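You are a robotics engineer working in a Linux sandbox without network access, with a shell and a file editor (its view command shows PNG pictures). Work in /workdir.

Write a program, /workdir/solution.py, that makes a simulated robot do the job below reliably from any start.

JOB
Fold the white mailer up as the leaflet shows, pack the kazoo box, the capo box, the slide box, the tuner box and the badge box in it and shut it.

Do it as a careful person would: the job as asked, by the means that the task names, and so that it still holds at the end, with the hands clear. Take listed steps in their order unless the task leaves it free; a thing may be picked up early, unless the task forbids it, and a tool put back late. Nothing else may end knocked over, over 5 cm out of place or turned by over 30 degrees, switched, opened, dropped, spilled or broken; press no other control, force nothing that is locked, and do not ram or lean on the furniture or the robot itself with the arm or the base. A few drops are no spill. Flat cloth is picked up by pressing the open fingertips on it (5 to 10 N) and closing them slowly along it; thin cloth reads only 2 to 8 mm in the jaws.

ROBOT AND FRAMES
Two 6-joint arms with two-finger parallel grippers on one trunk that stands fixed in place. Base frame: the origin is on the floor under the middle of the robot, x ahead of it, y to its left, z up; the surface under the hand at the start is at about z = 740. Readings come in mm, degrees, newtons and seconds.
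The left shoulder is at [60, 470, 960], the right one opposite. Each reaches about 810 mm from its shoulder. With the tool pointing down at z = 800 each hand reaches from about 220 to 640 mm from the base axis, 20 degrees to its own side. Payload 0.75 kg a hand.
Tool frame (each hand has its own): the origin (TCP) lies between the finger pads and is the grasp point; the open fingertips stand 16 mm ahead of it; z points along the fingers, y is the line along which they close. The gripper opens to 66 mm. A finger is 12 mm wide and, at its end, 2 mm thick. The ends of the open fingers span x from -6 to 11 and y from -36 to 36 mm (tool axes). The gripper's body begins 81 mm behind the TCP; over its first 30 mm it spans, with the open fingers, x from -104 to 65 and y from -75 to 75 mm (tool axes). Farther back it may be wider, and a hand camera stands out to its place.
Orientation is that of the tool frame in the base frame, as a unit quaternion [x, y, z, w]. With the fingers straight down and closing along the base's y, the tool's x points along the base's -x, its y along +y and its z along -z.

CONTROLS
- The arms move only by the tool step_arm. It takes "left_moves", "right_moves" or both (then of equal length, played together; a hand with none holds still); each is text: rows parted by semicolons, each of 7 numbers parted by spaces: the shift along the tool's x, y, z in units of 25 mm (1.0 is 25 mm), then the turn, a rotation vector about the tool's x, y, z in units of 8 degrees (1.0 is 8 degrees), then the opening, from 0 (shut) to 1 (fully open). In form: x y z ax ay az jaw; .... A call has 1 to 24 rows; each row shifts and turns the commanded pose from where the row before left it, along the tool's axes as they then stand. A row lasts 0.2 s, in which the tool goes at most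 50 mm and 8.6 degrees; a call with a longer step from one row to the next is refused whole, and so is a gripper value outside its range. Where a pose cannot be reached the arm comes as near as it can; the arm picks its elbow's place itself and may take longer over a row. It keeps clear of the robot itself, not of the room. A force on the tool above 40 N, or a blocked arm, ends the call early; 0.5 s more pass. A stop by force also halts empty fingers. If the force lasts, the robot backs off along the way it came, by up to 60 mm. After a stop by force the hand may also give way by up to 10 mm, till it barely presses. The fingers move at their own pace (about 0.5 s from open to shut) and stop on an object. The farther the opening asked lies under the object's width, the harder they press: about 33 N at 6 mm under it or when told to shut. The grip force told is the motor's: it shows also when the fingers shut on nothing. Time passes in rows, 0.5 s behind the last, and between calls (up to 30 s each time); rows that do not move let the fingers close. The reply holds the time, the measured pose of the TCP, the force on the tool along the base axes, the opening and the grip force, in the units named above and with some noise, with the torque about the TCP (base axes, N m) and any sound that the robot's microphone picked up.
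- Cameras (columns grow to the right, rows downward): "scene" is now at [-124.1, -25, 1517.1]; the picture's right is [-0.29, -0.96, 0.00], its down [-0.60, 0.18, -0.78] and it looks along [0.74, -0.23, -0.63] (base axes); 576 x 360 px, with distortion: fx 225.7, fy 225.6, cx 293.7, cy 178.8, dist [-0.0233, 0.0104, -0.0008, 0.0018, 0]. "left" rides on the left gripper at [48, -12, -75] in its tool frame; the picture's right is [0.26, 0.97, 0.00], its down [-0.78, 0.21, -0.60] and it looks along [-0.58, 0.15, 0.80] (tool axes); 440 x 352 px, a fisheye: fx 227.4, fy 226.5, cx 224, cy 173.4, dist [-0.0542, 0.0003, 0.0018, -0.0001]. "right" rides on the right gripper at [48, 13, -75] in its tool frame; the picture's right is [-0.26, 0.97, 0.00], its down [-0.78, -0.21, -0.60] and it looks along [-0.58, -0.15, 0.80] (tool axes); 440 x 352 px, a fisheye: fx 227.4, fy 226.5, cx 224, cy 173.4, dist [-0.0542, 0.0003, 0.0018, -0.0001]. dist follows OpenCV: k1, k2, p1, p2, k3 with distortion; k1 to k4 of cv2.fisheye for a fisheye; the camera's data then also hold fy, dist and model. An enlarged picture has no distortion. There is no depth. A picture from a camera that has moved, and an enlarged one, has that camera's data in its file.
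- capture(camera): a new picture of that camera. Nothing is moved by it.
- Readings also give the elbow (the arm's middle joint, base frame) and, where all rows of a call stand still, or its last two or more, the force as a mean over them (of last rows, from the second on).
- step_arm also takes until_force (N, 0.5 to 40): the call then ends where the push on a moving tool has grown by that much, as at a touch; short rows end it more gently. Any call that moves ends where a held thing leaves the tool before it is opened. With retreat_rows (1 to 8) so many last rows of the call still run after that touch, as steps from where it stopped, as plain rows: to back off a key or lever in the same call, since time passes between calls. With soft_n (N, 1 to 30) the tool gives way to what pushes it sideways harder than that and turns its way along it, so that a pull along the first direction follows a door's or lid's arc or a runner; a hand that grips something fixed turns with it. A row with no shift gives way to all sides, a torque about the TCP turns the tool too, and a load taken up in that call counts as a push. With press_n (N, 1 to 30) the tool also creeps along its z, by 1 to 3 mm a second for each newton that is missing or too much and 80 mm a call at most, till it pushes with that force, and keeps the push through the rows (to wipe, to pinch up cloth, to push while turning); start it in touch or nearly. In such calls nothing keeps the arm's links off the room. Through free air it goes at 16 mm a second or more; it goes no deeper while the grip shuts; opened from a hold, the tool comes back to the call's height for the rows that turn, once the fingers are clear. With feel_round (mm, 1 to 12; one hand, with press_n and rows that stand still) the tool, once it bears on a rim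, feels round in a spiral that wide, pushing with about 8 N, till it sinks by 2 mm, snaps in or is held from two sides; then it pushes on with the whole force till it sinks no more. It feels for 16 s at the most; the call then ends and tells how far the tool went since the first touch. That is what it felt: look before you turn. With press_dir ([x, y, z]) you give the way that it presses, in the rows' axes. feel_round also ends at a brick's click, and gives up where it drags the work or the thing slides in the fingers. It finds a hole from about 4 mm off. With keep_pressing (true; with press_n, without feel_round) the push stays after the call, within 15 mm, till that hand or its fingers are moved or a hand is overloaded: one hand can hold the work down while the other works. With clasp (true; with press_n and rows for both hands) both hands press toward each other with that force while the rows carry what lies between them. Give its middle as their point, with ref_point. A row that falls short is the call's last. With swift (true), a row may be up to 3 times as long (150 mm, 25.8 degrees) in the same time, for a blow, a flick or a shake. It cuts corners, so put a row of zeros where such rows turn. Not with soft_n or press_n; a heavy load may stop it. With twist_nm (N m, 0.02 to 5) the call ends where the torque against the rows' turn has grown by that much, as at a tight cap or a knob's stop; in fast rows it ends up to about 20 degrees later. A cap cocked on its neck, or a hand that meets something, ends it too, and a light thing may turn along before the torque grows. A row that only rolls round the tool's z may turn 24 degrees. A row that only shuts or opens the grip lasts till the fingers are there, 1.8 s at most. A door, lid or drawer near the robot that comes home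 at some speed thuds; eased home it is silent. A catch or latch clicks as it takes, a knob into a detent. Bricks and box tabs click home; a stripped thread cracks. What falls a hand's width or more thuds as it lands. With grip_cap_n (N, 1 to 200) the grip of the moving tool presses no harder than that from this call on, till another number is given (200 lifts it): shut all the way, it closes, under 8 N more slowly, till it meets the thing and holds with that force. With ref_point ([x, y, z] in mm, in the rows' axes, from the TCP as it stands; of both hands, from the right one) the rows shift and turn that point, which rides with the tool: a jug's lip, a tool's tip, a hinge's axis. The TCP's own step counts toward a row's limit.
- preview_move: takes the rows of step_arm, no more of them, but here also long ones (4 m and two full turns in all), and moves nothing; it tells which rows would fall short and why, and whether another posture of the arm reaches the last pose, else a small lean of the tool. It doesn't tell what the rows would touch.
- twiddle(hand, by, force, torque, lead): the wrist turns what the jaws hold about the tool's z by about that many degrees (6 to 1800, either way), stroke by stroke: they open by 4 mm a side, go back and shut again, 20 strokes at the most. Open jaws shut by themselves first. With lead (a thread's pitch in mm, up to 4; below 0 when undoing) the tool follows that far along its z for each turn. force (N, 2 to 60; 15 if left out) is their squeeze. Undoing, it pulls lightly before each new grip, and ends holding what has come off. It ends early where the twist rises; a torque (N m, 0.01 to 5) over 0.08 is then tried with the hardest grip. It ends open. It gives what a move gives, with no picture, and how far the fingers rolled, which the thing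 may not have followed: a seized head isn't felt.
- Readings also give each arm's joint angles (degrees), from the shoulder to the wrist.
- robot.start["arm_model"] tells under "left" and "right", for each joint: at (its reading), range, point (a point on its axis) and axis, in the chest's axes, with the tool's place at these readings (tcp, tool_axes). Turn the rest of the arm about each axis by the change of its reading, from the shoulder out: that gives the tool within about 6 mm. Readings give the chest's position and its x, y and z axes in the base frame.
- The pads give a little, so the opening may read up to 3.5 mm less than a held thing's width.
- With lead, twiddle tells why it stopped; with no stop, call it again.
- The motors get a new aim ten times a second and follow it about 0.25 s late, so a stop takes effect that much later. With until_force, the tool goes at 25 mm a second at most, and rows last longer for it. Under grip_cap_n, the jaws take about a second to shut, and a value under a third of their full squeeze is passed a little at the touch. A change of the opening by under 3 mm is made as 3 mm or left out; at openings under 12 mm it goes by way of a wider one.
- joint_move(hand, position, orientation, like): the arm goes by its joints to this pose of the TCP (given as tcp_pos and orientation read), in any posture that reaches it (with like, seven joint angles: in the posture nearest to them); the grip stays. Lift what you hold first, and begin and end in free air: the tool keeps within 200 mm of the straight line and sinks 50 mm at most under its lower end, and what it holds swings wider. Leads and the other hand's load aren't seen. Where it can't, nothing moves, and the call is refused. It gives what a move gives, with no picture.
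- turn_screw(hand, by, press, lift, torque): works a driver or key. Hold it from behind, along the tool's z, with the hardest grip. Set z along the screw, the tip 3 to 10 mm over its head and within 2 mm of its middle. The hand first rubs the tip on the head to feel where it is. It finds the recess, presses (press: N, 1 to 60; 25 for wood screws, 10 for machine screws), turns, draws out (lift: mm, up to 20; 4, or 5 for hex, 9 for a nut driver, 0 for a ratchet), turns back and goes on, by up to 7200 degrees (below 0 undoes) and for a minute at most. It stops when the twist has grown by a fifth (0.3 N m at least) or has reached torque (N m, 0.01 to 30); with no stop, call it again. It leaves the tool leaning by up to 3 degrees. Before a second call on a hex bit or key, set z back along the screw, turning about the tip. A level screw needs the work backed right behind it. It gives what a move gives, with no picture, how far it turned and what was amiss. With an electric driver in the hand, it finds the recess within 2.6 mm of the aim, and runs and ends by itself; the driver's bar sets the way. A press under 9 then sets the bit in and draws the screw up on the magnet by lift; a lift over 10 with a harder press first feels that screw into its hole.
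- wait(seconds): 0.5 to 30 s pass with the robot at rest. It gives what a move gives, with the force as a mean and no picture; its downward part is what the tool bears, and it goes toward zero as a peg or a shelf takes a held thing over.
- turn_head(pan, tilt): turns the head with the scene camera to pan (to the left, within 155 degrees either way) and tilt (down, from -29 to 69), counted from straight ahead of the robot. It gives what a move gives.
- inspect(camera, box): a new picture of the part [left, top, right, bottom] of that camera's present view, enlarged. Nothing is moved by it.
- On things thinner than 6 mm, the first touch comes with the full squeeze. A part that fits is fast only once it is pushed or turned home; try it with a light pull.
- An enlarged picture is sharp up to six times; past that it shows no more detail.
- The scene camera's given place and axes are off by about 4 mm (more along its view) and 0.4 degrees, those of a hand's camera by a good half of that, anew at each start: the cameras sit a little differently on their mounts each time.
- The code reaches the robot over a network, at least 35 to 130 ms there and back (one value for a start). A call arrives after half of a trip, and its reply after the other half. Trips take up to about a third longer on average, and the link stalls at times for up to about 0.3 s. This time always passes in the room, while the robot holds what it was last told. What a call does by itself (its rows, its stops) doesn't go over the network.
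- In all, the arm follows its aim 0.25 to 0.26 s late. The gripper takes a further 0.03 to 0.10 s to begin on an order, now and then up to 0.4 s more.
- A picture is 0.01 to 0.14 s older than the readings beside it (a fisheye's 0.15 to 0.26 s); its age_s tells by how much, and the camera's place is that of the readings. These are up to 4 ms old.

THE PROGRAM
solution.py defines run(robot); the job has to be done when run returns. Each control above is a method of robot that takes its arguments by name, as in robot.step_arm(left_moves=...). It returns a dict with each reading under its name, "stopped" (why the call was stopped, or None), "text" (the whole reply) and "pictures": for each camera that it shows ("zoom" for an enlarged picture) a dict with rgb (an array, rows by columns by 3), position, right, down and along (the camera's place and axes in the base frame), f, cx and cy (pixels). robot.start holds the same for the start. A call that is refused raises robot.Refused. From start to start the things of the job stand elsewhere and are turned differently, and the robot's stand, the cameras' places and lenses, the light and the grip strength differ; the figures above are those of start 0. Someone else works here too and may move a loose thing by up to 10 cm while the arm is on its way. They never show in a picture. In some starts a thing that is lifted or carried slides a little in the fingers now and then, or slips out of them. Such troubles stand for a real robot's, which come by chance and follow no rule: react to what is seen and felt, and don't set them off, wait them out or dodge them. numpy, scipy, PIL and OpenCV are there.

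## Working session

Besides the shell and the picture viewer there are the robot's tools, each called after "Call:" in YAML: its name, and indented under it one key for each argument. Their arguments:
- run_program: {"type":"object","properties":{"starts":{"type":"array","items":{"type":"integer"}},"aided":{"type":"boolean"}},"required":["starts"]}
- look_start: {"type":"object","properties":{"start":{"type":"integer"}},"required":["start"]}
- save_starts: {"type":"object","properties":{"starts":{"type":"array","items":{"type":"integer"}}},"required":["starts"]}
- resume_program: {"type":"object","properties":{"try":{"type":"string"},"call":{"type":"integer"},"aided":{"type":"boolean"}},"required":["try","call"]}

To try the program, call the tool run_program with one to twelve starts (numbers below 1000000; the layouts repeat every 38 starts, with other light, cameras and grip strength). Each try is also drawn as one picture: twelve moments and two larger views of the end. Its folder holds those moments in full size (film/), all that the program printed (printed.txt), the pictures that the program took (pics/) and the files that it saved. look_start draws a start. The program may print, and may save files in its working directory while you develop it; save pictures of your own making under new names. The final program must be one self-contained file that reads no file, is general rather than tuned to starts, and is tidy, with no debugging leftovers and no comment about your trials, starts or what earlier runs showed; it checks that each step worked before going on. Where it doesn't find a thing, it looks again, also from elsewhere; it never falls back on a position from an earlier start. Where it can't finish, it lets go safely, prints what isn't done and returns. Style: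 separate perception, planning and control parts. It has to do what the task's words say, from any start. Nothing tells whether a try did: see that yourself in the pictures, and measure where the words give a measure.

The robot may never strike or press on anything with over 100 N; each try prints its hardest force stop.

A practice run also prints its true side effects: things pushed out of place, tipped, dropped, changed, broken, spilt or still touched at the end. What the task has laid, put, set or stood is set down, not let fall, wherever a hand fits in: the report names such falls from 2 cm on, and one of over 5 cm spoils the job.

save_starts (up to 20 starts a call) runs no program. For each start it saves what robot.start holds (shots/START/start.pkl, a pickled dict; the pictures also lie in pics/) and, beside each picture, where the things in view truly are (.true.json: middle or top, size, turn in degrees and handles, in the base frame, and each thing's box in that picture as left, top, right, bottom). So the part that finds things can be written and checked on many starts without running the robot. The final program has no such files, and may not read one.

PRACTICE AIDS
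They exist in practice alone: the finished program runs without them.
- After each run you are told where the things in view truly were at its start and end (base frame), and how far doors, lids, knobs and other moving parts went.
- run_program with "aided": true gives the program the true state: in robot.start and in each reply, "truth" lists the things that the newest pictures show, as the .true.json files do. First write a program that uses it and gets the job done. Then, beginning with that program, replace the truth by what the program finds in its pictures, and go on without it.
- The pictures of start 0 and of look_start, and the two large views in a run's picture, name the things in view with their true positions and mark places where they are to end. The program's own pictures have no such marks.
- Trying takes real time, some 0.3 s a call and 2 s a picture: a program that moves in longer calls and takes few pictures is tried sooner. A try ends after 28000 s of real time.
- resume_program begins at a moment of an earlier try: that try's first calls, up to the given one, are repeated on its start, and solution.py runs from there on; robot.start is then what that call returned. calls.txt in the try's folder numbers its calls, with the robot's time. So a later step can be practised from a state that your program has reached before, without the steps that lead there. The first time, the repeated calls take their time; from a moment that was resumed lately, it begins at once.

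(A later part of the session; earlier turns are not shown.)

```bash
cd /workdir; cat src/g3_packing.py src/g4_run.py src/e4_packing.py src/e3_stations.py
```

```text
# ======================================================================================================
# The job: packing
# ======================================================================================================

class Packer(Folding):
    """Puts the boxes in the tray, one after the other."""
    PLAIN, FAINT = 0.64, 0.45       # merits of a box that is surely seen, and of one that barely is

    def __init__(self, robot):
        super().__init__(robot)
        self.packed = []

    def others(self, item):
        return [box for name, box in self.boxes.items() if name != item.name]

    def box_views(self, item, hand):
        """Ever more pictures in which an item may be found: the head's first, then the hands' from above."""
        known, tray = self.boxes.get(item.name), self.mailer.pose[:3, 3]
        if hand:
            yield self.hand_view(hand)
        if known:
            yield self.view(self.zoom(known.skin(), 25))
        self.park(LEFT, RIGHT)
        board = np.array([*np.argwhere(self.survey.board).mean(0) * CELL + [MAP_X[0], MAP_Y[0]], TABLE])
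        likeliest = known.pose[:3, 3] if known else board
        spots = sorted(grid((330, 560), (-480, -240, 0, 240), [TABLE]), key=lambda spot: norm(spot - likeliest))
        for spot in [likeliest, tray, *spots]:
            yield self.view(self.zoom(spot + grid((-160, 160), (-160, 160), (0, 40)), 0))
        for spot in [likeliest, tray, *spots]:
            peek = plan_peek(self.kinematics(), self.room, spot)
            if peek:
                self.park(OTHER[peek[0]])
                self.travel(*peek, FULL_OPENING)
                yield self.hand_view(peek[0])

    def locate(self, item, hand=None):
        """Finds an item, if need be far from where it was; a hand that is over it is asked first."""
        known, best = self.boxes.get(item.name), (None, self.FAINT)
        for view in self.box_views(item, hand):
            box, merit = BoxFinder(view, item, self.mailer, self.survey.board, self.others(item)).find()
            merit += 0.15 * bool(box and known and box.distance_from(known) < 8)
            best = max(best, (box, merit), key=lambda each: each[1])
            if merit > self.PLAIN:
                break
        if not best[0]:
            raise Setback(f'the {item.name} is not to be seen')
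        self.boxes[item.name] = best[0]
        return best[0]

    def pack_next(self):
        """Takes the next box to its slot, or a part of the way there."""
        loose = [item for item in ITEMS if item.name not in self.packed]
        self.park(LEFT, RIGHT)
        for item in loose:
            self.locate(item)
        box, transfer = self.approach(self.boxes[loose[0].name])
        self.pick_up(box, transfer)
        try:
            self.deliver(box, transfer)
        except Setback:
            self.put_back(box, transfer)
            raise
        if transfer.into_tray:
            self.packed.append(box.item.name)
            self.check_tray()

    def approach(self, box):
        """Plans a transfer and brings its hand over the box, which the hand's camera then measures."""
        for _ in range(4):
            transfer = TransferPlanner(self.kinematics(), self.room, self.survey, self.mailer, box, self.others(box.item)).plan()
            self.park(OTHER[transfer.hand])
            self.travel(transfer.hand, transfer.over(box.pose), transfer.width + FINGER_PLAY)
            planned, box = box, self.locate(box.item, transfer.hand)
            if box.distance_from(planned) < 7 and abs((box.pose - planned.pose)[2, 3]) < 12:
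                return box.turned_like(planned), transfer
        raise Setback(f'the {box.item.name} does not stay where it was seen')

    def check_held(self, box, transfer):
        if abs(self.rig.opening(transfer.hand) + 1 - transfer.width) > 8:
            raise Setback(f'the {box.item.name} is not held')

    def pick_up(self, box, transfer):
        rig, hand, grasp = self.rig, transfer.hand, box.pose @ transfer.grasp
        if norm((rig.goal(hand) - transfer.over(box.pose))[:3, 3]) > 20:
            self.travel(hand, transfer.over(box.pose), transfer.width + FINGER_PLAY)
        rig.line(hand, shift(z=30) @ grasp)
        rig.settle(hand)
        rig.line(hand, grasp, step=6)
        if (rig.pose(hand) - grasp)[2, 3] > 6:
            raise Setback(f'the fingers did not get down beside the {box.item.name}')
        rig.grip(hand, 0, 18, rows=6)
        self.check_held(box, transfer)

    def deliver(self, box, transfer):
        rig, hand, tray = self.rig, transfer.hand, self.mailer.pose
        rig.line(hand, shift(z=CARRY_HEIGHT) @ rig.goal(hand))
        self.check_held(box, transfer)
        self.travel(hand, transfer.over(transfer.goal), load=25)
        self.check_held(box, transfer)
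        goal = transfer.goal
        if transfer.into_tray:
            self.look()
            goal = self.mailer.pose @ inverse(tray) @ goal
            if norm((goal - transfer.goal)[:3, 3]) > 20:
                raise Setback('the mailer has been moved')
        self.set_down(box, transfer, goal)

    def set_down(self, box, transfer, goal):
        rig, hand, pose = self.rig, transfer.hand, goal @ transfer.grasp
        rig.line(hand, transfer.over(goal), shift(z=22) @ pose)
        rig.settle(hand)
        rig.line(hand, shift(z=-1) @ pose, step=4)
        self.check_held(box, transfer)
        rig.grip(hand, transfer.width + 12)
        rig.line(hand, shift(z=CARRY_HEIGHT + 10) @ pose)
        self.boxes[box.item.name] = Box(box.item, goal, box.size)

    def put_back(self, box, transfer):
        """Returns a box that is still held to where it was taken from."""
        rig, hand = self.rig, transfer.hand
        if rig.opening(hand) > 10:
            rig.line(hand, shift(z=max(TABLE + CARRY_HEIGHT + 20 - rig.goal(hand)[2, 3], 0)) @ rig.goal(hand))
            self.travel(hand, transfer.over(box.pose), load=25)
            self.set_down(box, transfer, box.pose)

    def check_tray(self):
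        """Looks whether the last box, or when the tray is full every box, lies in its slot."""
        self.park(LEFT, RIGHT)
        self.expect(slack=4)
        self.look()
        for item in ITEMS:
            if item.name in self.packed[-1:] or len(self.packed) == len(ITEMS):
                box = self.locate(item)
                if min(box.distance_from(Box(item, slot, box.size)) for slot in slot_poses(item, self.mailer)) > 14:
                    self.packed.remove(item.name)
                    raise Setback(f'the {item.name} does not lie in its slot')
# ======================================================================================================
# The job: what comes next, and what to do when it goes wrong
# ======================================================================================================

class Job(Packer):
    """Works through the agenda, always going by what the pictures show to be done."""
    MOST_SETBACKS, MOST_ROUNDS = 7, 160

    def __init__(self, robot):
        super().__init__(robot)
        self.planner, self.finished, self.setbacks = None, set(), 0

    def is_done(self, step):
        bend, rolled = self.mailer.bend, self.mailer.bend('front wall') > 80
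        if step in ('front wall', 'latch'):
            return self.rig.clicks >= TABS or step == 'front wall' and rolled
        if step == 'packing':
            return len(self.packed) == len(ITEMS)
        if step == 'lid':
            return bend('lid') >= LID_SHUT and bend('flap') >= FLAP_TUCKED
        if step == 'back wall':
            return bend(step) >= BACK_WALL_CREASED or bend('lid') > LID_CREASED
        if step in LID_PARTS and bend('back wall') > 10 or step not in LID_PARTS and rolled:
            return True
        enough = CREASES[step].enough if step in CREASES else EAR_FOLDED
        return bend(step) >= enough - 9 * (step in self.finished)

    def open_steps(self):
        steps = [step for step in AGENDA if not self.is_done(step)]
        self.finished = set(AGENDA) - set(steps)
        return steps

    def take_step(self, steps):
        """Does the next step, or brings the mailer to a place where it can be done."""
        choices = [step for step in steps if STAGE.get(step, step) == STAGE.get(steps[0], steps[0])]
        self.room = self.planner.room(steps[0])
        step, move = self.planner.choose(choices, self.mailer)
        if move:
            return self.move_mailer(move)
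        if step in CREASES:
            self.fold(step)
        elif step.endswith('ear'):
            self.fold_ear(step)
        else:
            {'front wall': self.roll_front_wall, 'latch': self.latch, 'back wall': self.raise_back_wall,
             'packing': self.pack_next, 'lid': self.close_lid}[step]()
        self.setbacks = 0

    def recover(self):
        """Lets go and looks at everything anew."""
        self.let_go()
        self.expect(slack=15, vague=True)
        self.look_well()

    def carry_out(self):
        self.prepare()
        self.planner, troubled = StationPlanner(self.kinematics(), self.survey), False
        for _ in range(self.MOST_ROUNDS):
            try:
                if troubled:
                    self.recover()
                steps, troubled = self.open_steps(), False
                if not steps:
                    return
                self.take_step(steps)
            except Setback as setback:
                print(f'Setback: {setback}.')
                self.setbacks, troubled = self.setbacks + 1, True
                if self.setbacks > self.MOST_SETBACKS:
                    raise GiveUp('one attempt after the other has failed') from setback
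        raise GiveUp('too many attempts')


def run(robot):
    job = Job(robot)
    try:
        job.carry_out()
        print('The mailer is folded, packed and shut.')
    except (GiveUp, Setback) as reason:
        print(f'Stopping: {reason}. Not done: {", ".join(step for step in AGENDA if step not in job.finished)}.')
    job.let_go()
# ======================================================================================================
# Planning: bringing a box to its slot
# ======================================================================================================

CARRY_HEIGHT, FINGER_PLAY = 72.0, 18.0
RELAY_PLACES = grid(span(290, 540, 25), span(-150, 250, 25), span(0, 330, 30))


@dataclass
class Transfer:
    hand: str
    grasp: np.ndarray       # the tool's pose in the box's frame
    width: float
    goal: np.ndarray        # the box's pose at the end
    into_tray: bool

    def over(self, box_pose):
        """The tool's pose at carrying height above a box."""
        return shift(z=CARRY_HEIGHT) @ box_pose @ self.grasp


def grasps_of(size):
    """Tool poses in a box's frame, with the width between the fingers and the lean of the hand."""
    options = [(along, across, lean, sign) for along, across in ((X, Y), (Y, X)) if across @ size < FULL_OPENING - FINGER_PLAY
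               for lean in (0, 12, -12, 24, -24, 35, -35, 45, -45, 54, -54) for sign in (1, -1)]
    poses = [pointing(along * (8 * sind(lean) - along @ size * np.trunc(lean / 34) * 0.2) + (5.5 + 4 * abs(sind(lean))) * Z,
                      leaning(lean, along), sign * across)
             for along, across, lean, sign in options]
    return np.array(poses), np.array([option[1] @ size for option in options]), np.array([option[2] for option in options])


def plan_peek(arms, room, spot):
    """A hand and a pose from which its camera looks down on a spot of the table, or None."""
    poses, _, leans = grasps_of(np.array([40, 40, 20]))
    poses = shift(*spot + 30 * Z) @ poses @ shift(25, 0, -150)
    merits = {hand: np.minimum(ease(arm, room, poses[:, None]), 10) - 0.1 * np.abs(leans) for hand, arm in arms.items()}
    hand = max(merits, key=lambda hand: merits[hand].max())
    return (hand, poses[merits[hand].argmax()]) if merits[hand].max() > 0 else None


def slot_poses(item, mailer):
    """The ways in which a box may lie in its slot."""
    turns = (90, 270, 0, 180) if item.size[0] - item.size[1] < 8 else (90, 270)
    return mailer.pose @ lying([(*item.slot, yaw) for yaw in turns], CARD)


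class TransferPlanner:
    """Finds a hand that can take a box to its slot, or else to a place from which the other hand can."""
    GOOD = 7.0

    def __init__(self, arms, room, survey, mailer, box, others):
        self.arms, self.room, self.survey, self.mailer, self.box = arms, room, survey, mailer, box
        self.grasps, self.widths, self.leans = grasps_of(box.size)
        self.obstacles = cKDTree(np.vstack([apply(mailer.pose, shell(mailer.angles))] + [other.skin() for other in others]))

    def merits(self, hand, boxes):
        """How well a hand gets at boxes that lie at these poses, for each of them and each grasp."""
        poses = boxes[:, None] @ self.grasps
        paths = np.stack([poses, shift(z=CARRY_HEIGHT / 2) @ poses, shift(z=CARRY_HEIGHT) @ poses], 2)
        merits = np.minimum(joint_leeway(joint_path(self.arms[hand], paths)).min(2), AMPLE)
        for width in set(self.widths):
            some = (merits > -3) & (self.widths == width)
            body = apply(poses[some], HAND_SPHERES[:, :3])
            body = np.minimum(self.room.clearance(body), body[..., 2] - TABLE) - HAND_SPHERES[:, 3]
            spheres = np.vstack([HAND_SPHERES, finger_spheres(width + FINGER_PLAY)])
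            free = self.obstacles.query(apply(paths[some], spheres[:, :3]), distance_upper_bound=60)[0] - spheres[:, 3]
            merits[some] = np.minimum(merits[some], np.minimum(body.min(1) / 2, free.min((1, 2)) + 4))
        return merits - 0.06 * np.abs(self.leans)

    def relay_poses(self):
        """Free places on the table and on the board."""
        rim = apply(lying(RELAY_PLACES), grid((-0.5, 0, 0.5), (-0.5, 0.5), [0]) * (self.box.size + 24))
        rows, columns = np.moveaxis(np.rint(map_cells(rim)).astype(int), -1, 0)
        on_board = self.survey.board[rows, columns].all(1)
        on_table = (self.room.clearance(rim + 3 * Z).min(1) > 0) & (self.room.inset(rim).min(1) > 10)
        under_card = map_mask(cv2.convexHull(apply(self.mailer.pose, shell(self.mailer.angles))[:, :2].astype(np.float32))[:, 0])
        free = (on_board | on_table) & ~under_card[rows, columns].any(1) & (self.obstacles.query(rim + 18 * Z)[0].min(1) > 18)
        return lying(RELAY_PLACES[free], TABLE + BOARD_HEIGHT * on_board[free, None])

    def plan(self):
        slots, relays = slot_poses(self.box.item, self.mailer), self.relay_poses()
        taking = {hand: self.merits(hand, self.box.pose[None]) for hand in SIDE}
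        putting = {hand: self.merits(hand, slots) for hand in SIDE}
        options = [(np.minimum(taking[hand], putting[hand]), hand, slots) for hand in SIDE]
        if max(merits.max() for merits, _, _ in options) < self.GOOD and len(relays):
            at_relay = {hand: self.merits(hand, relays) for hand in SIDE}
            onward = np.max([np.minimum(at_relay[hand], putting[hand].max(0)).max(1) for hand in SIDE], 0)
            detour = norm((relays - self.box.pose)[:, :3, 3]) / 200 + norm(turn_vector(relays @ inverse(self.box.pose))) / 200
            options += [(np.minimum(np.minimum(taking[hand], at_relay[hand]), onward[:, None]) - 3 - detour[:, None], hand, relays)
                        for hand in SIDE]
        merits, hand, goals = max(options, key=lambda option: option[0].max())
        if merits.max() < -11:
            raise Setback(f'the {self.box.item.name} is out of reach')
        goal, grasp = np.unravel_index(merits.argmax(), merits.shape)
        return Transfer(hand, self.grasps[grasp], self.widths[grasp], goals[goal], goals is slots)
# ======================================================================================================
# Planning: where the mailer has to lie for each step
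# ======================================================================================================

@dataclass
class Crease:
    """How a panel is folded by straddling its hinge."""
    panel: str
    length: float
    enough: float           # rest angle to reach
    overbend: float         # angle to which it is pushed for that
    squeeze: float          # N on the edge while lifting
    first_lean: float = 33
    lean: float = 52
    widest_pin: float = 14

    def gain(self, angle):
        """By how much a stroke raises the rest angle."""
        return np.interp(angle, [0, 20, 45, self.enough + 5], [13, 16, 20, 2])


CREASES = {crease.panel: crease for crease in (
    [Crease(f'{side} wall', SIDE_LENGTH, 83, 172, 12.5) for side in SIDES]
    + [Crease(f'{side} wing', WING_LENGTH, 86, 172, 7.5) for side in SIDES]
    + [Crease('flap', FLAP_LENGTH, 66, 140, 11), Crease('wall top', 56, 11, 0, 7.5, 45, 45, 5.5)])}
EAR_FOLDED, EAR_SQUARE, BACK_WALL_CREASED, LID_STUCK, LID_SHUT, FLAP_TUCKED = 60, 86, 18, 70, 86, 70
SLIDES = (0, 45, 90)
FOOTING = np.array([(-85, -75, 0), (85, -75, 0), (-60, 110, 0), (60, 110, 0.0)])


def roll_strokes(angles, slide):
    grip = WallGrip('near', 55, min(angles['near wall'] - 2, 86), [np.eye(4), shift(y=-slide)], 92)
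    grip.variants = [(1, 25)]
    return [grip, FrontRoll(angles['front wall'], angles['wall top'] + angles['inner wall'], slide), TuckIn(slide)]


@dataclass
class Task:
    """What a step asks of the mailer's place."""
    ways: list              # alternatives, each a list of strokes
    footing: np.ndarray = field(default_factory=lambda: FOOTING)    # points that need the table under them

    def way_merits(self, arms, room, places):
        poses = lying(places)
        return np.array([np.min([stroke.merits(arms, room, poses).max(1) for stroke in way], 0) - 0.5 * i
                         for i, way in enumerate(self.ways)])

    def leeway(self, arms, room, places, angles):
        """The leeway of hands and card at each place."""
        leeway = np.minimum(card_leeway(room, places, angles), room.inset(apply(lying(places), self.footing)).min(1) / 2)
        hopeful = leeway > -5
        leeway[~hopeful] = -50
        if hopeful.any():
            leeway[hopeful] = np.minimum(leeway[hopeful], self.way_merits(arms, room, places[hopeful]).max(0))
        return leeway


def card_leeway(room, places, angles):
    rims = shell(angles, rims_only=True)
    return in_batches(lambda some: room.clearance(apply(lying(some), rims)).min(1), places) / 2


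def folding_task(name, angles):
    crease, now = CREASES[name], angles[name]
    stages = [now] + [angle for angle in (30, 55, 74) if now + 5 < angle < crease.enough + 4]
    fingers = grid([-crease.length - 8 if now < Straddle.FLAT else 0, 40], (-10, 10), [0])
    return Task([[Straddle(crease, angle) for angle in stages]], np.vstack([FOOTING, apply(hinge_frame(name), fingers)]))


def task_for(step, angles):
    if step in CREASES:
        return folding_task(step, angles)
    if step.endswith('ear'):
        return Task([[EarRoll(*step.split()[:2], angles)]])
    if step == 'front wall':
        return Task([roll_strokes(angles, slide) for slide in SLIDES])
    if step == 'latch':
        return Task([[TopPress()]])
    if step == 'back wall':
        return Task([[Clamp(), LidLift(angles)] + [EarFlatten(side, 70) for side in SIDES]])
    return Task([[Packing()] if step == 'packing' else [LidPush(), FlapTuck()]])


LATCHED = {'front wall': 90, 'wall top': 80, 'inner wall': 100, 'near wall': 89, 'far wall': 89,
           'near front ear': 90, 'far front ear': 90}
# The steps in their order, with the angles at which each leaves the card.
AGENDA = {
    'near wall': {'near wall': 86}, 'far wall': {'far wall': 86},
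    'far front ear': {'far front ear': 75}, 'far back ear': {'far back ear': 75},
    'near front ear': {'near front ear': 75}, 'near back ear': {'near back ear': 75},
    'wall top': {'wall top': 14},
    'front wall': {**LATCHED, 'wall top': 72, 'inner wall': 108},
    'latch': LATCHED,
    'far wing': {'far wing': 90}, 'near wing': {'near wing': 90}, 'flap': {'flap': 70},
    'back wall': {'back wall': 30, 'flap': 66, 'near back ear': 90, 'far back ear': 90},
    'packing': {},
    'lid': {'back wall': 89, 'lid': 92, 'flap': 88}}
LID_PARTS = ('far wing', 'near wing', 'flap')
# Steps of one stage may be taken in any order.
STAGE = {step: stage for step in AGENDA for stage in ('near wall', 'far wall', 'ear', 'wing') if step.endswith(stage)}
STAGE['far wall'] = 'near wall'


@dataclass
class Move:
    worth: float
    leeway: float
    place: np.ndarray
    stroke: Stroke


class StationPlanner:
    """Chooses places for the mailer that suit a step, and as many of the following steps as may be."""
    PLACES = grid(span(290, 560, 15), span(-510, -90, 15), span(154, 214, 6))
    ENOUGH, GOOD = 1.0, 6.0
    WELL_IN_VIEW = -380

    def __init__(self, arms, survey):
        self.arms, self.tables = arms, {}
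        self.full_room, self.cleared_room = Room(survey), Room(survey, BOARD_HEIGHT)

    def room(self, step):
        return self.cleared_room if step in ('packing', 'lid') else self.full_room

    def leeway(self, step, places, angles):
        return task_for(step, angles).leeway(self.arms, self.room(step), places, angles)

    def suits(self, step, mailer):
        return self.leeway(step, mailer.place[None], mailer.angles)[0]

    def outlook(self, step, angles):
        """For every place, how many of the following steps could be done there too."""
        angles, count, still = dict(angles), 0, 1.0
        for name in list(AGENDA)[list(AGENDA).index(step):]:
            if name != step:
                if name not in self.tables:
                    self.tables[name] = self.leeway(name, self.PLACES, angles)
                still = np.minimum(still, np.clip(self.tables[name] / self.GOOD, 0, 1))
                count = count + still
            angles.update(AGENDA[name])
        return count

    @staticmethod
    def routes(room, mailer, goal, stopovers):
        """The freest ways to the goal, straight or by one of the stopovers, each with what it lacks of room."""
        detours = norm((stopovers - mailer.place) * [1, 1, 3]) + norm((stopovers - goal) * [1, 1, 3])
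        middles = np.vstack([(mailer.place + goal) / 2, stopovers[np.argsort(detours)[:360:3]]])
        ways = np.concatenate([np.linspace(mailer.place, middles, 6, axis=1), np.linspace(middles, goal, 6, axis=1)[:, 1:]], 1)
        leeway = card_leeway(room, ways.reshape(-1, 3), mailer.angles).reshape(len(ways), -1)
        lack = np.minimum(leeway.min(1) - min(leeway[0, 0] - 1.5, leeway[0, -1] - 1, 1), 0)
        return [(ways[i], lack[i]) for i in np.argsort(-lack, kind='stable')[:12]]

    def mover(self, room, mailer, route):
        """A bound stroke that takes the mailer along a route, and its leeway."""
        moves = inverse(mailer.pose) @ lying(route)
        strokes = [WallGrip(side, y, min(mailer.angles[f'{side} wall'] + 10, 89), moves)
                   for y in (15, -15, 45, -45) for side in SIDES if mailer.angles[f'{side} wall'] > 55]
        card = cKDTree(shell(mailer.angles))
        strokes = [stroke for stroke in strokes if stroke.keeps_off(card)] or [Drag(moves)]
        merits = [stroke.merits(self.arms, room, mailer.pose[None]).max() - 0.3 * i for i, stroke in enumerate(strokes)]
        return strokes[np.argmax(merits)].bind(self.arms, room, mailer.pose), max(merits)

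    def choose(self, steps, mailer):
        """One of the steps, and the move that has to come before it, if any."""
        leeways = {step: self.suits(step, mailer) for step in steps}
        for step in sorted(steps, key=lambda step: mailer.angles.get(step, 0) < 5):
            if leeways[step] >= self.ENOUGH:
                return step, None
        moves = {step: move for step in steps for move in [self.next_move(step, mailer)] if move}
        step = max(steps, key=leeways.get)
        if leeways[step] > -6 and all(move.leeway < leeways[step] + 2 for move in moves.values()):
            return step, None
        if not moves:
            raise Setback(f'there is no room to work on the {step}')
        return max(moves.items(), key=lambda pair: pair[1].worth)

    def next_move(self, step, mailer):
        """The best place for a step that the mailer can be taken to, or None."""
        room = self.room(step)
        can_turn = max(mailer.angles[f'{side} wall'] for side in SIDES) > 55
        places = self.PLACES if can_turn else np.unique(self.PLACES * [1, 1, 0] + Z * mailer.place[2], axis=0)
        leeway = self.leeway(step, places, mailer.angles)
        worth = 2 * np.minimum(leeway, self.GOOD) + 0.3 * leeway - 0.008 * norm((places - mailer.place) * [1, 1, 2])
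        worth += 0.03 * np.minimum(places[:, 1] - self.WELL_IN_VIEW, 0) + (self.outlook(step, mailer.angles) if can_turn else 0)
        stopovers = places[card_leeway(room, places, mailer.angles) > 2]
        makeshift, least = None, -6
        for i in np.argsort(-worth)[:15]:
            nearby = places[i] + (grid(span(-9, 9, 3), span(-9, 9, 4.5), span(-4, 4, 2) if can_turn else [0])
                                  if -8 < leeway[i] < self.GOOD else np.zeros((1, 3)))
            finer = self.leeway(step, nearby, mailer.angles)
            for route, lack in self.routes(room, mailer, nearby[finer.argmax()], stopovers) if finer.max() > least else []:
                stroke, merit = self.mover(room, mailer, route)
                tightest = min(merit, lack, finer.max())
                if tightest > least:
                    makeshift, least = Move(worth[i] + 2 * tightest, finer.max(), route[-1], stroke), tightest
                if tightest == 0:
                    return makeshift
        return makeshift
```

```bash
cd /workdir; cat src/z_dev.py; cat src/zz_exp.py
```

```text
import pickle, os, time, copy, traceback
np.set_printoptions(suppress=True, linewidth=200, precision=1)
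DEV = {'cal': '', 'finds': [], 'n': 0, 'truth': {}, 'when': {}, 'log': [], 'offset': None, 'verbose': 1, 'use_truth': False, 'stop': None}
_call = Rig.call
def _counted(self, name, **k):
    DEV['n'] += 1
    r = _call(self, name, **k)
    for p in (r.get('pictures') or {}).values(): p['call'] = DEV['n']
    for t in r.get('truth') or []:
        DEV['truth'][t['name']] = t; DEV['when'][t['name']] = DEV['n']
    if r.get('stopped') and 'left the tool' not in r['stopped'] or 'out of reach' in r.get('text', ''):
        say('STOP call', DEV['n'], (r.get('stopped') or [l for l in r['text'].split('\n') if 'out of reach' in l][0])[:110])
    if r.get('heard'): note('heard', DEV['n'], r['heard'])
    return r
Rig.call = _counted
def note(*a):
    with open('notes.txt', 'a') as f: print(*a, file=f)
def say(*a):
    print(*a); note(*a)

def picklable():
    import sys, types
    m = types.ModuleType('<run_path>'); m.__dict__.update(globals()); sys.modules['<run_path>'] = m

def truth_name(n):
    n = n.replace('near', 'right').replace('far', 'left')
    return 'white mailer ' + {'right wall': 'right side', 'left wall': 'left side', 'flap': 'lid flap'}.get(n, n.replace('wing', 'lid wing'))
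HINGES = [n for n in PANELS if n != 'base']
CEN = {n: np.r_[(np.min(PANELS[n].outline, 0) + np.max(PANELS[n].outline, 0)) / 2, 1.5] for n in HINGES}
def true_mailer(w, since):
    T = DEV['truth']; fresh = lambda n: DEV['when'].get(n, -1) > since
    for n in HINGES:
        if not fresh(truth_name(n)) and (n in w.doubt.former or truth_name(n) not in T):
            w.zoom([apply(w.mailer.pose @ folded(n, w.mailer.angles), CEN[n])], 0)
    A = {n: T.get(truth_name(n), {}).get('now', 0.) for n in HINGES}; m = T['white mailer']; place = np.array([*m['centre'][:2], m['yaw'] % 360])
    ns = [n for n in HINGES if fresh(truth_name(n)) and n not in ('inner wall',)]
    if len(ns) > 2 and not m['tilt']:
        P = np.array([apply(folded(n, A), CEN[n])[:2] for n in ns] + [[0, 0]]); Q = np.array([T[truth_name(n)]['centre'][:2] for n in ns] + [place[:2]])
        p, q = P - P.mean(0), Q - Q.mean(0); y = atand((p[:, 0] * q[:, 1] - p[:, 1] * q[:, 0]).sum(), (p * q).sum())
        place[2] += np.clip(wrap(y - place[2]), -.5, .5)
    return Mailer(place, A), m['tilt'], [n for n in HINGES if not fresh(truth_name(n))]
SHORT = {n: ''.join(k[0] for k in n.split()) + ('g' if 'wing' in n else '') for n in HINGES}; SHORT['front wall'] = 'FW'; SHORT['flap'] = 'fl'
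def brief(m, old=None):
    return '(%.0f,%.0f,%.1f) ' % tuple(m.place) + ' '.join('%s=%.0f' % (SHORT[n], a) for n, a in m.angles.items() if abs(a - (old.angles[n] if old else 0)) > 1.5)
_look = Workshop.look; _shots = Workshop.mailer_shots
def _logged_shots(w, *a, **k):
    s = _shots(w, *a, **k); DEV['shots'] = s; return s
Workshop.mailer_shots = _logged_shots
def arms_now(w): return {h: (a.kinematics, w.rig.joints(h), w.rig.opening(h)) for h, a in w.rig.arms.items()}
def dev_look(w):
    since = DEV['n']; e = dict(expected=copy.deepcopy(w.mailer), doubt=copy.deepcopy(w.doubt), corr=w.correction, arms=arms_now(w), white=w.white, latched=w.rig.clicks >= TABS)
    doubt, lost, flag = w.doubt, None, False
    try: flag = _look(w)
    except Setback as s: lost = s
    e['seen'] = copy.deepcopy(w.mailer); after = w.doubt
    e['calls'] = [s.picture['call'] for s in DEV['shots']]; old = DEV.get('last'); msg = 'LOST ' if lost else '' if flag else 'unclear '
    if DEV['n'] - since > 2: msg += 'x%d ' % (DEV['n'] - since)
    if DEV['truth']:
        w.doubt = doubt; m, tilt, stale = true_mailer(w, since); w.doubt = after
        if DEV['offset'] is None: DEV['offset'] = lying(DEV['first']) @ inverse(lying(m.place)) if norm((DEV['first'] - m.place)[:2]) < 15 else np.eye(4)
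        m.place = place_of(DEV['offset'] @ m.pose); e.update(truth=m, tilt=tilt, stale=stale, items={i.name: DEV['truth'].get(i.name) for i in ITEMS})
        d = {SHORT[n]: round(w.mailer.bend(n) - m.bend(n)) for n in HINGES if abs(w.mailer.bend(n) - m.bend(n)) > (9 if 'ear' in n else 4) and n not in stale and n != 'inner wall' and not (n == 'wall top' and 'inner wall' in stale)}
        dp = w.mailer.place - m.place
        if d or norm(dp[:2]) > 2.5 or abs(dp[2]) > 1: msg += 'ERR %s %s' % (dp, d)
        if DEV['use_truth']: w.mailer = copy.deepcopy(m)
        msg += ' tilt %d' % tilt if tilt else ''
    note('  look', e['calls'][0], brief(e.get('truth', w.mailer), old), msg); DEV['last'] = copy.deepcopy(e.get('truth', w.mailer))
    with open('looks.pkl', 'ab') as f: pickle.dump(e, f)
    if lost: raise lost
    return flag
Workshop.look = dev_look
_hand = Workshop.look_from_hand
def dev_hand(w, name, former):
    e = dict(name=name, former=former, expected=copy.deepcopy(w.mailer), arm=copy.deepcopy(w.rig.arms[RIGHT]), reply={k: v for k, v in w.rig.reply.items() if k not in ('pictures', 'truth')}, call=DEV['n'] + 1)
    _hand(w, name, former); e['truth'] = DEV['last']
    note('  hand', e['call'], name, '%.0f -> %.0f' % (e['expected'].angles[name], w.mailer.angles[name]), 'true %.0f' % DEV['last'].angles[name] if DEV['truth'] else '')
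    with open('hands.pkl', 'ab') as f: pickle.dump(e, f)
Workshop.look_from_hand = dev_hand
_locate = Packer.locate; _find = BoxFinder.find
def dev_find(f):
    r = _find(f); DEV['finds'].append(dict(call=f.shot.picture['call'], pose=f.shot.pose, merit=r[1], box=r[0])); return r
BoxFinder.find = dev_find
def dev_locate(w, item, hand=None):
    e = dict(item=item.name, expected=copy.deepcopy(w.boxes.get(item.name)), mailer=copy.deepcopy(w.mailer), corr=w.correction, since=DEV['n'], boxes=copy.deepcopy(w.boxes), arms=arms_now(w), hand=hand, white=w.white, whites={h: a.camera_white for h, a in w.rig.arms.items()})
    msg, lost, DEV['finds'] = '', None, []
    try: e['seen'] = copy.deepcopy(_locate(w, item, hand))
    except Setback as s: lost = s
    e['until'] = DEV['n']; e['finds'] = DEV['finds']; t = DEV['truth'].get(item.name)
    if t:
        lo, hi = t['foot_top_z']; size = np.array(item.size, float)
        if abs(hi - lo - size[1]) < abs(hi - lo - size[2]) - 1 and t['tilt'] > 45: size = size[[0, 2, 1]]
        b = Box(item, (DEV['offset'] if DEV['offset'] is not None else np.eye(4)) @ lying([*t['centre'][:2], t['yaw']], lo), size); e['truth'] = b
        if 'seen' in e: msg = 'err %.1f %s' % (b.distance_from(e['seen']), (e['seen'].pose - b.pose)[:3, 3]) + ' stale' * (DEV['when'][item.name] <= e['since'])
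        msg += ' tilt %d' % t['tilt'] if t['tilt'] else ''
    b = w.boxes.get(item.name); note('  box', e['since'] + 1, item.name, hand or '', 'LOST' if lost else np.r_[place_of(b.pose), b.pose[2, 3]].round(), ' '.join('%.2f' % f['merit'] for f in e['finds']), msg)
    with open('boxes.pkl', 'ab') as f: pickle.dump(e, f)
    if lost: raise lost
    return b
Packer.locate = dev_locate
_pick = Packer.pick_up
def dev_pick(w, box, t):
    note('  pick', box.item.name, t.hand, 'lean %.0f' % np.degrees(np.arccos(-t.grasp[2, 2])), 'to', place_of(t.goal), 'tray' if t.into_tray else 'relay'); _pick(w, box, t)
Packer.pick_up = dev_pick
_around = Workshop.look_around
def dev_around(w):
    _around(w); DEV['first'] = w.mailer.place.copy()
Workshop.look_around = dev_around

def logged(cls, name):
    f = getattr(cls, name)
    def g(w, *a, **k):
        n = DEV['n']; r = f(w, *a, **k); return r
    def h(w, *a, **k):
        note(name, *[x for x in a if isinstance(x, str)], *[x.place for x in a if isinstance(x, Move)], '@%d' % DEV['n'], 't=%.0f' % w.rig.reply['t']); return f(w, *a, **k)
    setattr(cls, name, h)
for _n in ('move_mailer', 'fold', 'fold_ear', 'roll_front_wall', 'tuck_in', 'latch', 'raise_back_wall', 'pack_next', 'lift_lid', 'close_lid', 'tuck_flap', 'press_lid', 'reopen_lid', 'let_go'): logged(Job, _n)
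_touch = Rig.touch_down
def dev_touch(rig, h, f, at):
    n = DEV['n']; r = _touch(rig, h, f, at); note('  touch rise %.1f push %.0f reads %.0f in %d' % (*r, rig.reply[h + '_contact_force'][2], DEV['n'] - n)); return r
Rig.touch_down = dev_touch
_level = Folding.level
def dev_level(w, *a):
    r = _level(w, *a); note('  level', r); return r
Folding.level = dev_level
_cal = Workshop.calibrate
def dev_cal(w, h):
    c = _cal(w, h); note('calibrated', h, c, w.rig.arms[h].kinematics.offsets, '@%d' % DEV['n'], DEV['cal'], w.rig.arms[h].camera_white); return c
_sound = ArmCalibration.is_sound
def dev_sound(c):
    DEV['cal'] = '%d views %.2f px' % (len(c.views), np.median(np.abs(c.residuals(c.x))) if c.views else 0); return _sound(c)
ArmCalibration.is_sound = dev_sound
Workshop.calibrate = dev_cal

_take = Job.take_step
def dev_take(w, steps):
    state = {k: v for k, v in w.__dict__.items() if k not in ('rig', 'room', 'planner', 'survey', 'scene')}
    if not os.path.exists('fixed.pkl'): pickle.dump((w.survey, w.scene), open('fixed.pkl', 'wb'))
    with open('ck.pkl', 'ab') as f: pickle.dump((DEV['n'], state, w.rig.arms, w.rig.clicks, {k: DEV.get(k) for k in ('truth', 'when', 'offset', 'first')}), f)
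    if DEV['stop'] and steps[0] == DEV['stop']: raise GiveUp('dev stop')
    try: _take(w, steps)
    except Setback as e: note('SETBACK', e); raise
Job.take_step = dev_take
def unpickle_all(path):
    out = []
    with open(path, 'rb') as f:
        while f.peek(1): out.append(pickle.load(f))
    return out
def resumed(*pairs):
    def prepare(w):
        when = lambda folder, call: [float(l.split()[1]) for l in open(f'/workdir/runs/{folder}/calls.txt') if l.split()[0] == str(call)][0]
        folder, call = min(zip(pairs[::2], pairs[1::2]), key=lambda p: abs(when(*p) - w.rig.reply['t'])); note('resumed', folder, call)
        n, state, arms, clicks, dev = [c for c in unpickle_all(f'/workdir/runs/{folder}/ck.pkl') if c[0] == call][-1]
        w.__dict__.update(state); w.rig.arms = arms; w.rig.clicks = clicks; DEV.update(dev); DEV['n'] = n
        w.survey, w.scene = pickle.load(open(f'/workdir/runs/{folder}/fixed.pkl', 'rb'))
    Job.prepare = prepare
_run = run
def run(robot):
    picklable(); t = time.process_time()
    try: _run(robot)
    except Exception: say(traceback.format_exc()[-900:])
    note('end', DEV['n'], 'cpu %.0f' % (time.process_time() - t))
def trace(method, hinge, rows=24, truth=()):
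    """log the right hand's state after every step_arm inside a method"""
    f = getattr(Job, method)
    def g(w, *a, **k):
        call = Rig.call; Rig.ROWS_PER_CALL = rows
        def c(rig, name, **kw):
            r = call(rig, name, **kw)
            if name == 'step_arm':
                F = w.mailer.pose @ hinge_frame(hinge or a[0]); P = inverse(F) @ rig.pose(RIGHT); d = rig.opening(RIGHT)
                t = sorted([apply(P, fingertip(s, d))[[0, 2]] for s in (1, -1)], key=lambda p: -p[0]); x = ''
                if truth and t[0][1] < 45:
                    call(rig, 'capture', camera='right'); T = DEV['truth']; x = ' '.join('%.0f' % T[truth_name(n)]['now'] for n in truth) + ' tilt %.0f' % T['white mailer']['tilt']
                if t[0][1] < 45: note('    %d lean %.1f in %s out %s d %.1f g %.0f F %s %s' % (DEV['n'], atand(-P[0, 2], -P[2, 2]), t[0], t[1], d, r['right_finger_force'], np.round(F[:3, :3].T @ r['right_contact_force']), x))
            return r
        Rig.call = c
        try: return f(w, *a, **k)
        finally: Rig.call = call; Rig.ROWS_PER_CALL = 24
    setattr(Job, method, g)
def only(rounds):
    Job.MOST_ROUNDS = rounds
def film(method, names, skip=0, rows=24):
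    """a scene zoom and the true angles after every longer step_arm inside a method"""
    f = getattr(Job, method)
    def g(w, *a, **k):
        call = Rig.call; n = [0]; Rig.ROWS_PER_CALL = rows
        def c(rig, name, **kw):
            r = call(rig, name, **kw)
            if name == 'step_arm' and max(str(v).count(';') for v in kw.values()) > 0:
                n[0] += 1
                if n[0] > skip:
                    Rig.call = call; w.zoom(apply(w.mailer.pose, grid((-130, 130), (-150, 200), (0, 200))), 0); Rig.call = c; T = DEV['truth']; m = T['white mailer']
                    I = inverse(w.mailer.pose)
                    note('   ', DEV['n'], 'at', np.round(m['centre'][:2]), 'yaw %.0f tilt %.0f' % (m['yaw'] % 360, m['tilt']), ' '.join('%s=%.0f' % (SHORT[n], T[truth_name(n)]['now']) for n in names if DEV['when'].get(truth_name(n)) == DEV['n']),
                         *['%s %s F%s' % (h[0], np.round(apply(I @ rig.pose(h), TIP)), np.round(I[:3, :3] @ r[h + '_contact_force'])) for h in SIDE])
            return r
        Rig.call = c
        try: return f(w, *a, **k)
        finally: Rig.call = call; Rig.ROWS_PER_CALL = 24
    setattr(Job, method, g)
def spoil_closing():
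    f = Job.tuck_flap; n = [0]
    def g(w, push, tuck):
        n[0] += 1
        if n[0] == 1: raise Setback('dev')
        if n[0] > 2: return f(w, push, tuck)
        w.rig.line(LEFT, tuck.point(-150, 50), tuck.point(-150, 112)); w.rig.line(RIGHT, push.astride(72), push.astride(86), step=2.5); w.rig.line(LEFT, tuck.point(-105, 112))
    Job.tuck_flap = g
def watch(method, hinge, names, at=(0, -90, 30), rows=24, hands=(RIGHT,), top=62):
    """after every step_arm inside a method: a close scene zoom, true angles, fingertips in the true hinge frame"""
    f = getattr(Job, method)
    def g(w, *a, **k):
        call = Rig.call; Rig.ROWS_PER_CALL = rows
        def c(rig, name, **kw):
            r = call(rig, name, **kw)
            if name == 'step_arm' and any(h + '_moves' in kw for h in hands) and min(rig.pose(h)[2, 3] for h in hands) < TABLE + 130:
                Rig.call = call; w.zoom([apply(w.mailer.pose, at)], 0); Rig.call = c; T = DEV['truth']; m = T['white mailer']
                F = DEV['offset'] @ lying([*m['centre'][:2], m['yaw']]) @ hinge_frame(hinge); s = ''
                for h in hands:
                    P = inverse(F) @ rig.pose(h); d = rig.opening(h); t = sorted([apply(P, fingertip(s, d)) for s in (1, -1)], key=lambda p: -p[0])
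                    s += ' in %.0f,%.0f out %.0f,%.0f l%.0f d%.0f g%.0f F%.0f,%.0f' % (*t[0][[0, 2]], *t[1][[0, 2]], atand(-P[0, 2], -P[2, 2]), d, r[h + '_finger_force'], *(F[:3, :3].T @ r[h + '_contact_force'])[[0, 2]])
                if t[0][2] < top: note('   ', DEV['n'], ' '.join('%.0f' % T[truth_name(n)]['now'] for n in names), 't%.0f' % m['tilt'], s)
            return r
        Rig.call = c
        try: return f(w, *a, **k)
        finally: Rig.call = call; Rig.ROWS_PER_CALL = 24
    setattr(Job, method, g)
FRONT = ['front wall', 'wall top', 'inner wall']
def watch_turn():
    f = Rig.play
    def g(rig, paths, *a, **k):
        f(rig, paths, *a, **k); w = DEV.get('job')
        if w and LEFT in paths and apply(rig.pose(LEFT), TIP)[2] < TABLE + 90:
            w.zoom([apply(w.mailer.pose, (0, -90, 30))], 0); T = DEV['truth']; m = T['white mailer']; F = DEV['offset'] @ lying([*m['centre'][:2], m['yaw']]) @ hinge_frame('front wall')
            note('    L', DEV['n'], ' '.join('%.0f' % T[truth_name(n)]['now'] for n in FRONT), 't%.0f' % m['tilt'], apply(inverse(F) @ rig.pose(LEFT), TIP)[[0, 2]].round(), (F[:3, :3].T @ rig.reply['left_contact_force'])[[0, 2]].round())
    Rig.play = g; r = Job.roll_front_wall
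    def h(w):
        DEV['job'] = w
        try: r(w)
        finally: DEV['job'] = None
    Job.roll_front_wall = h
```

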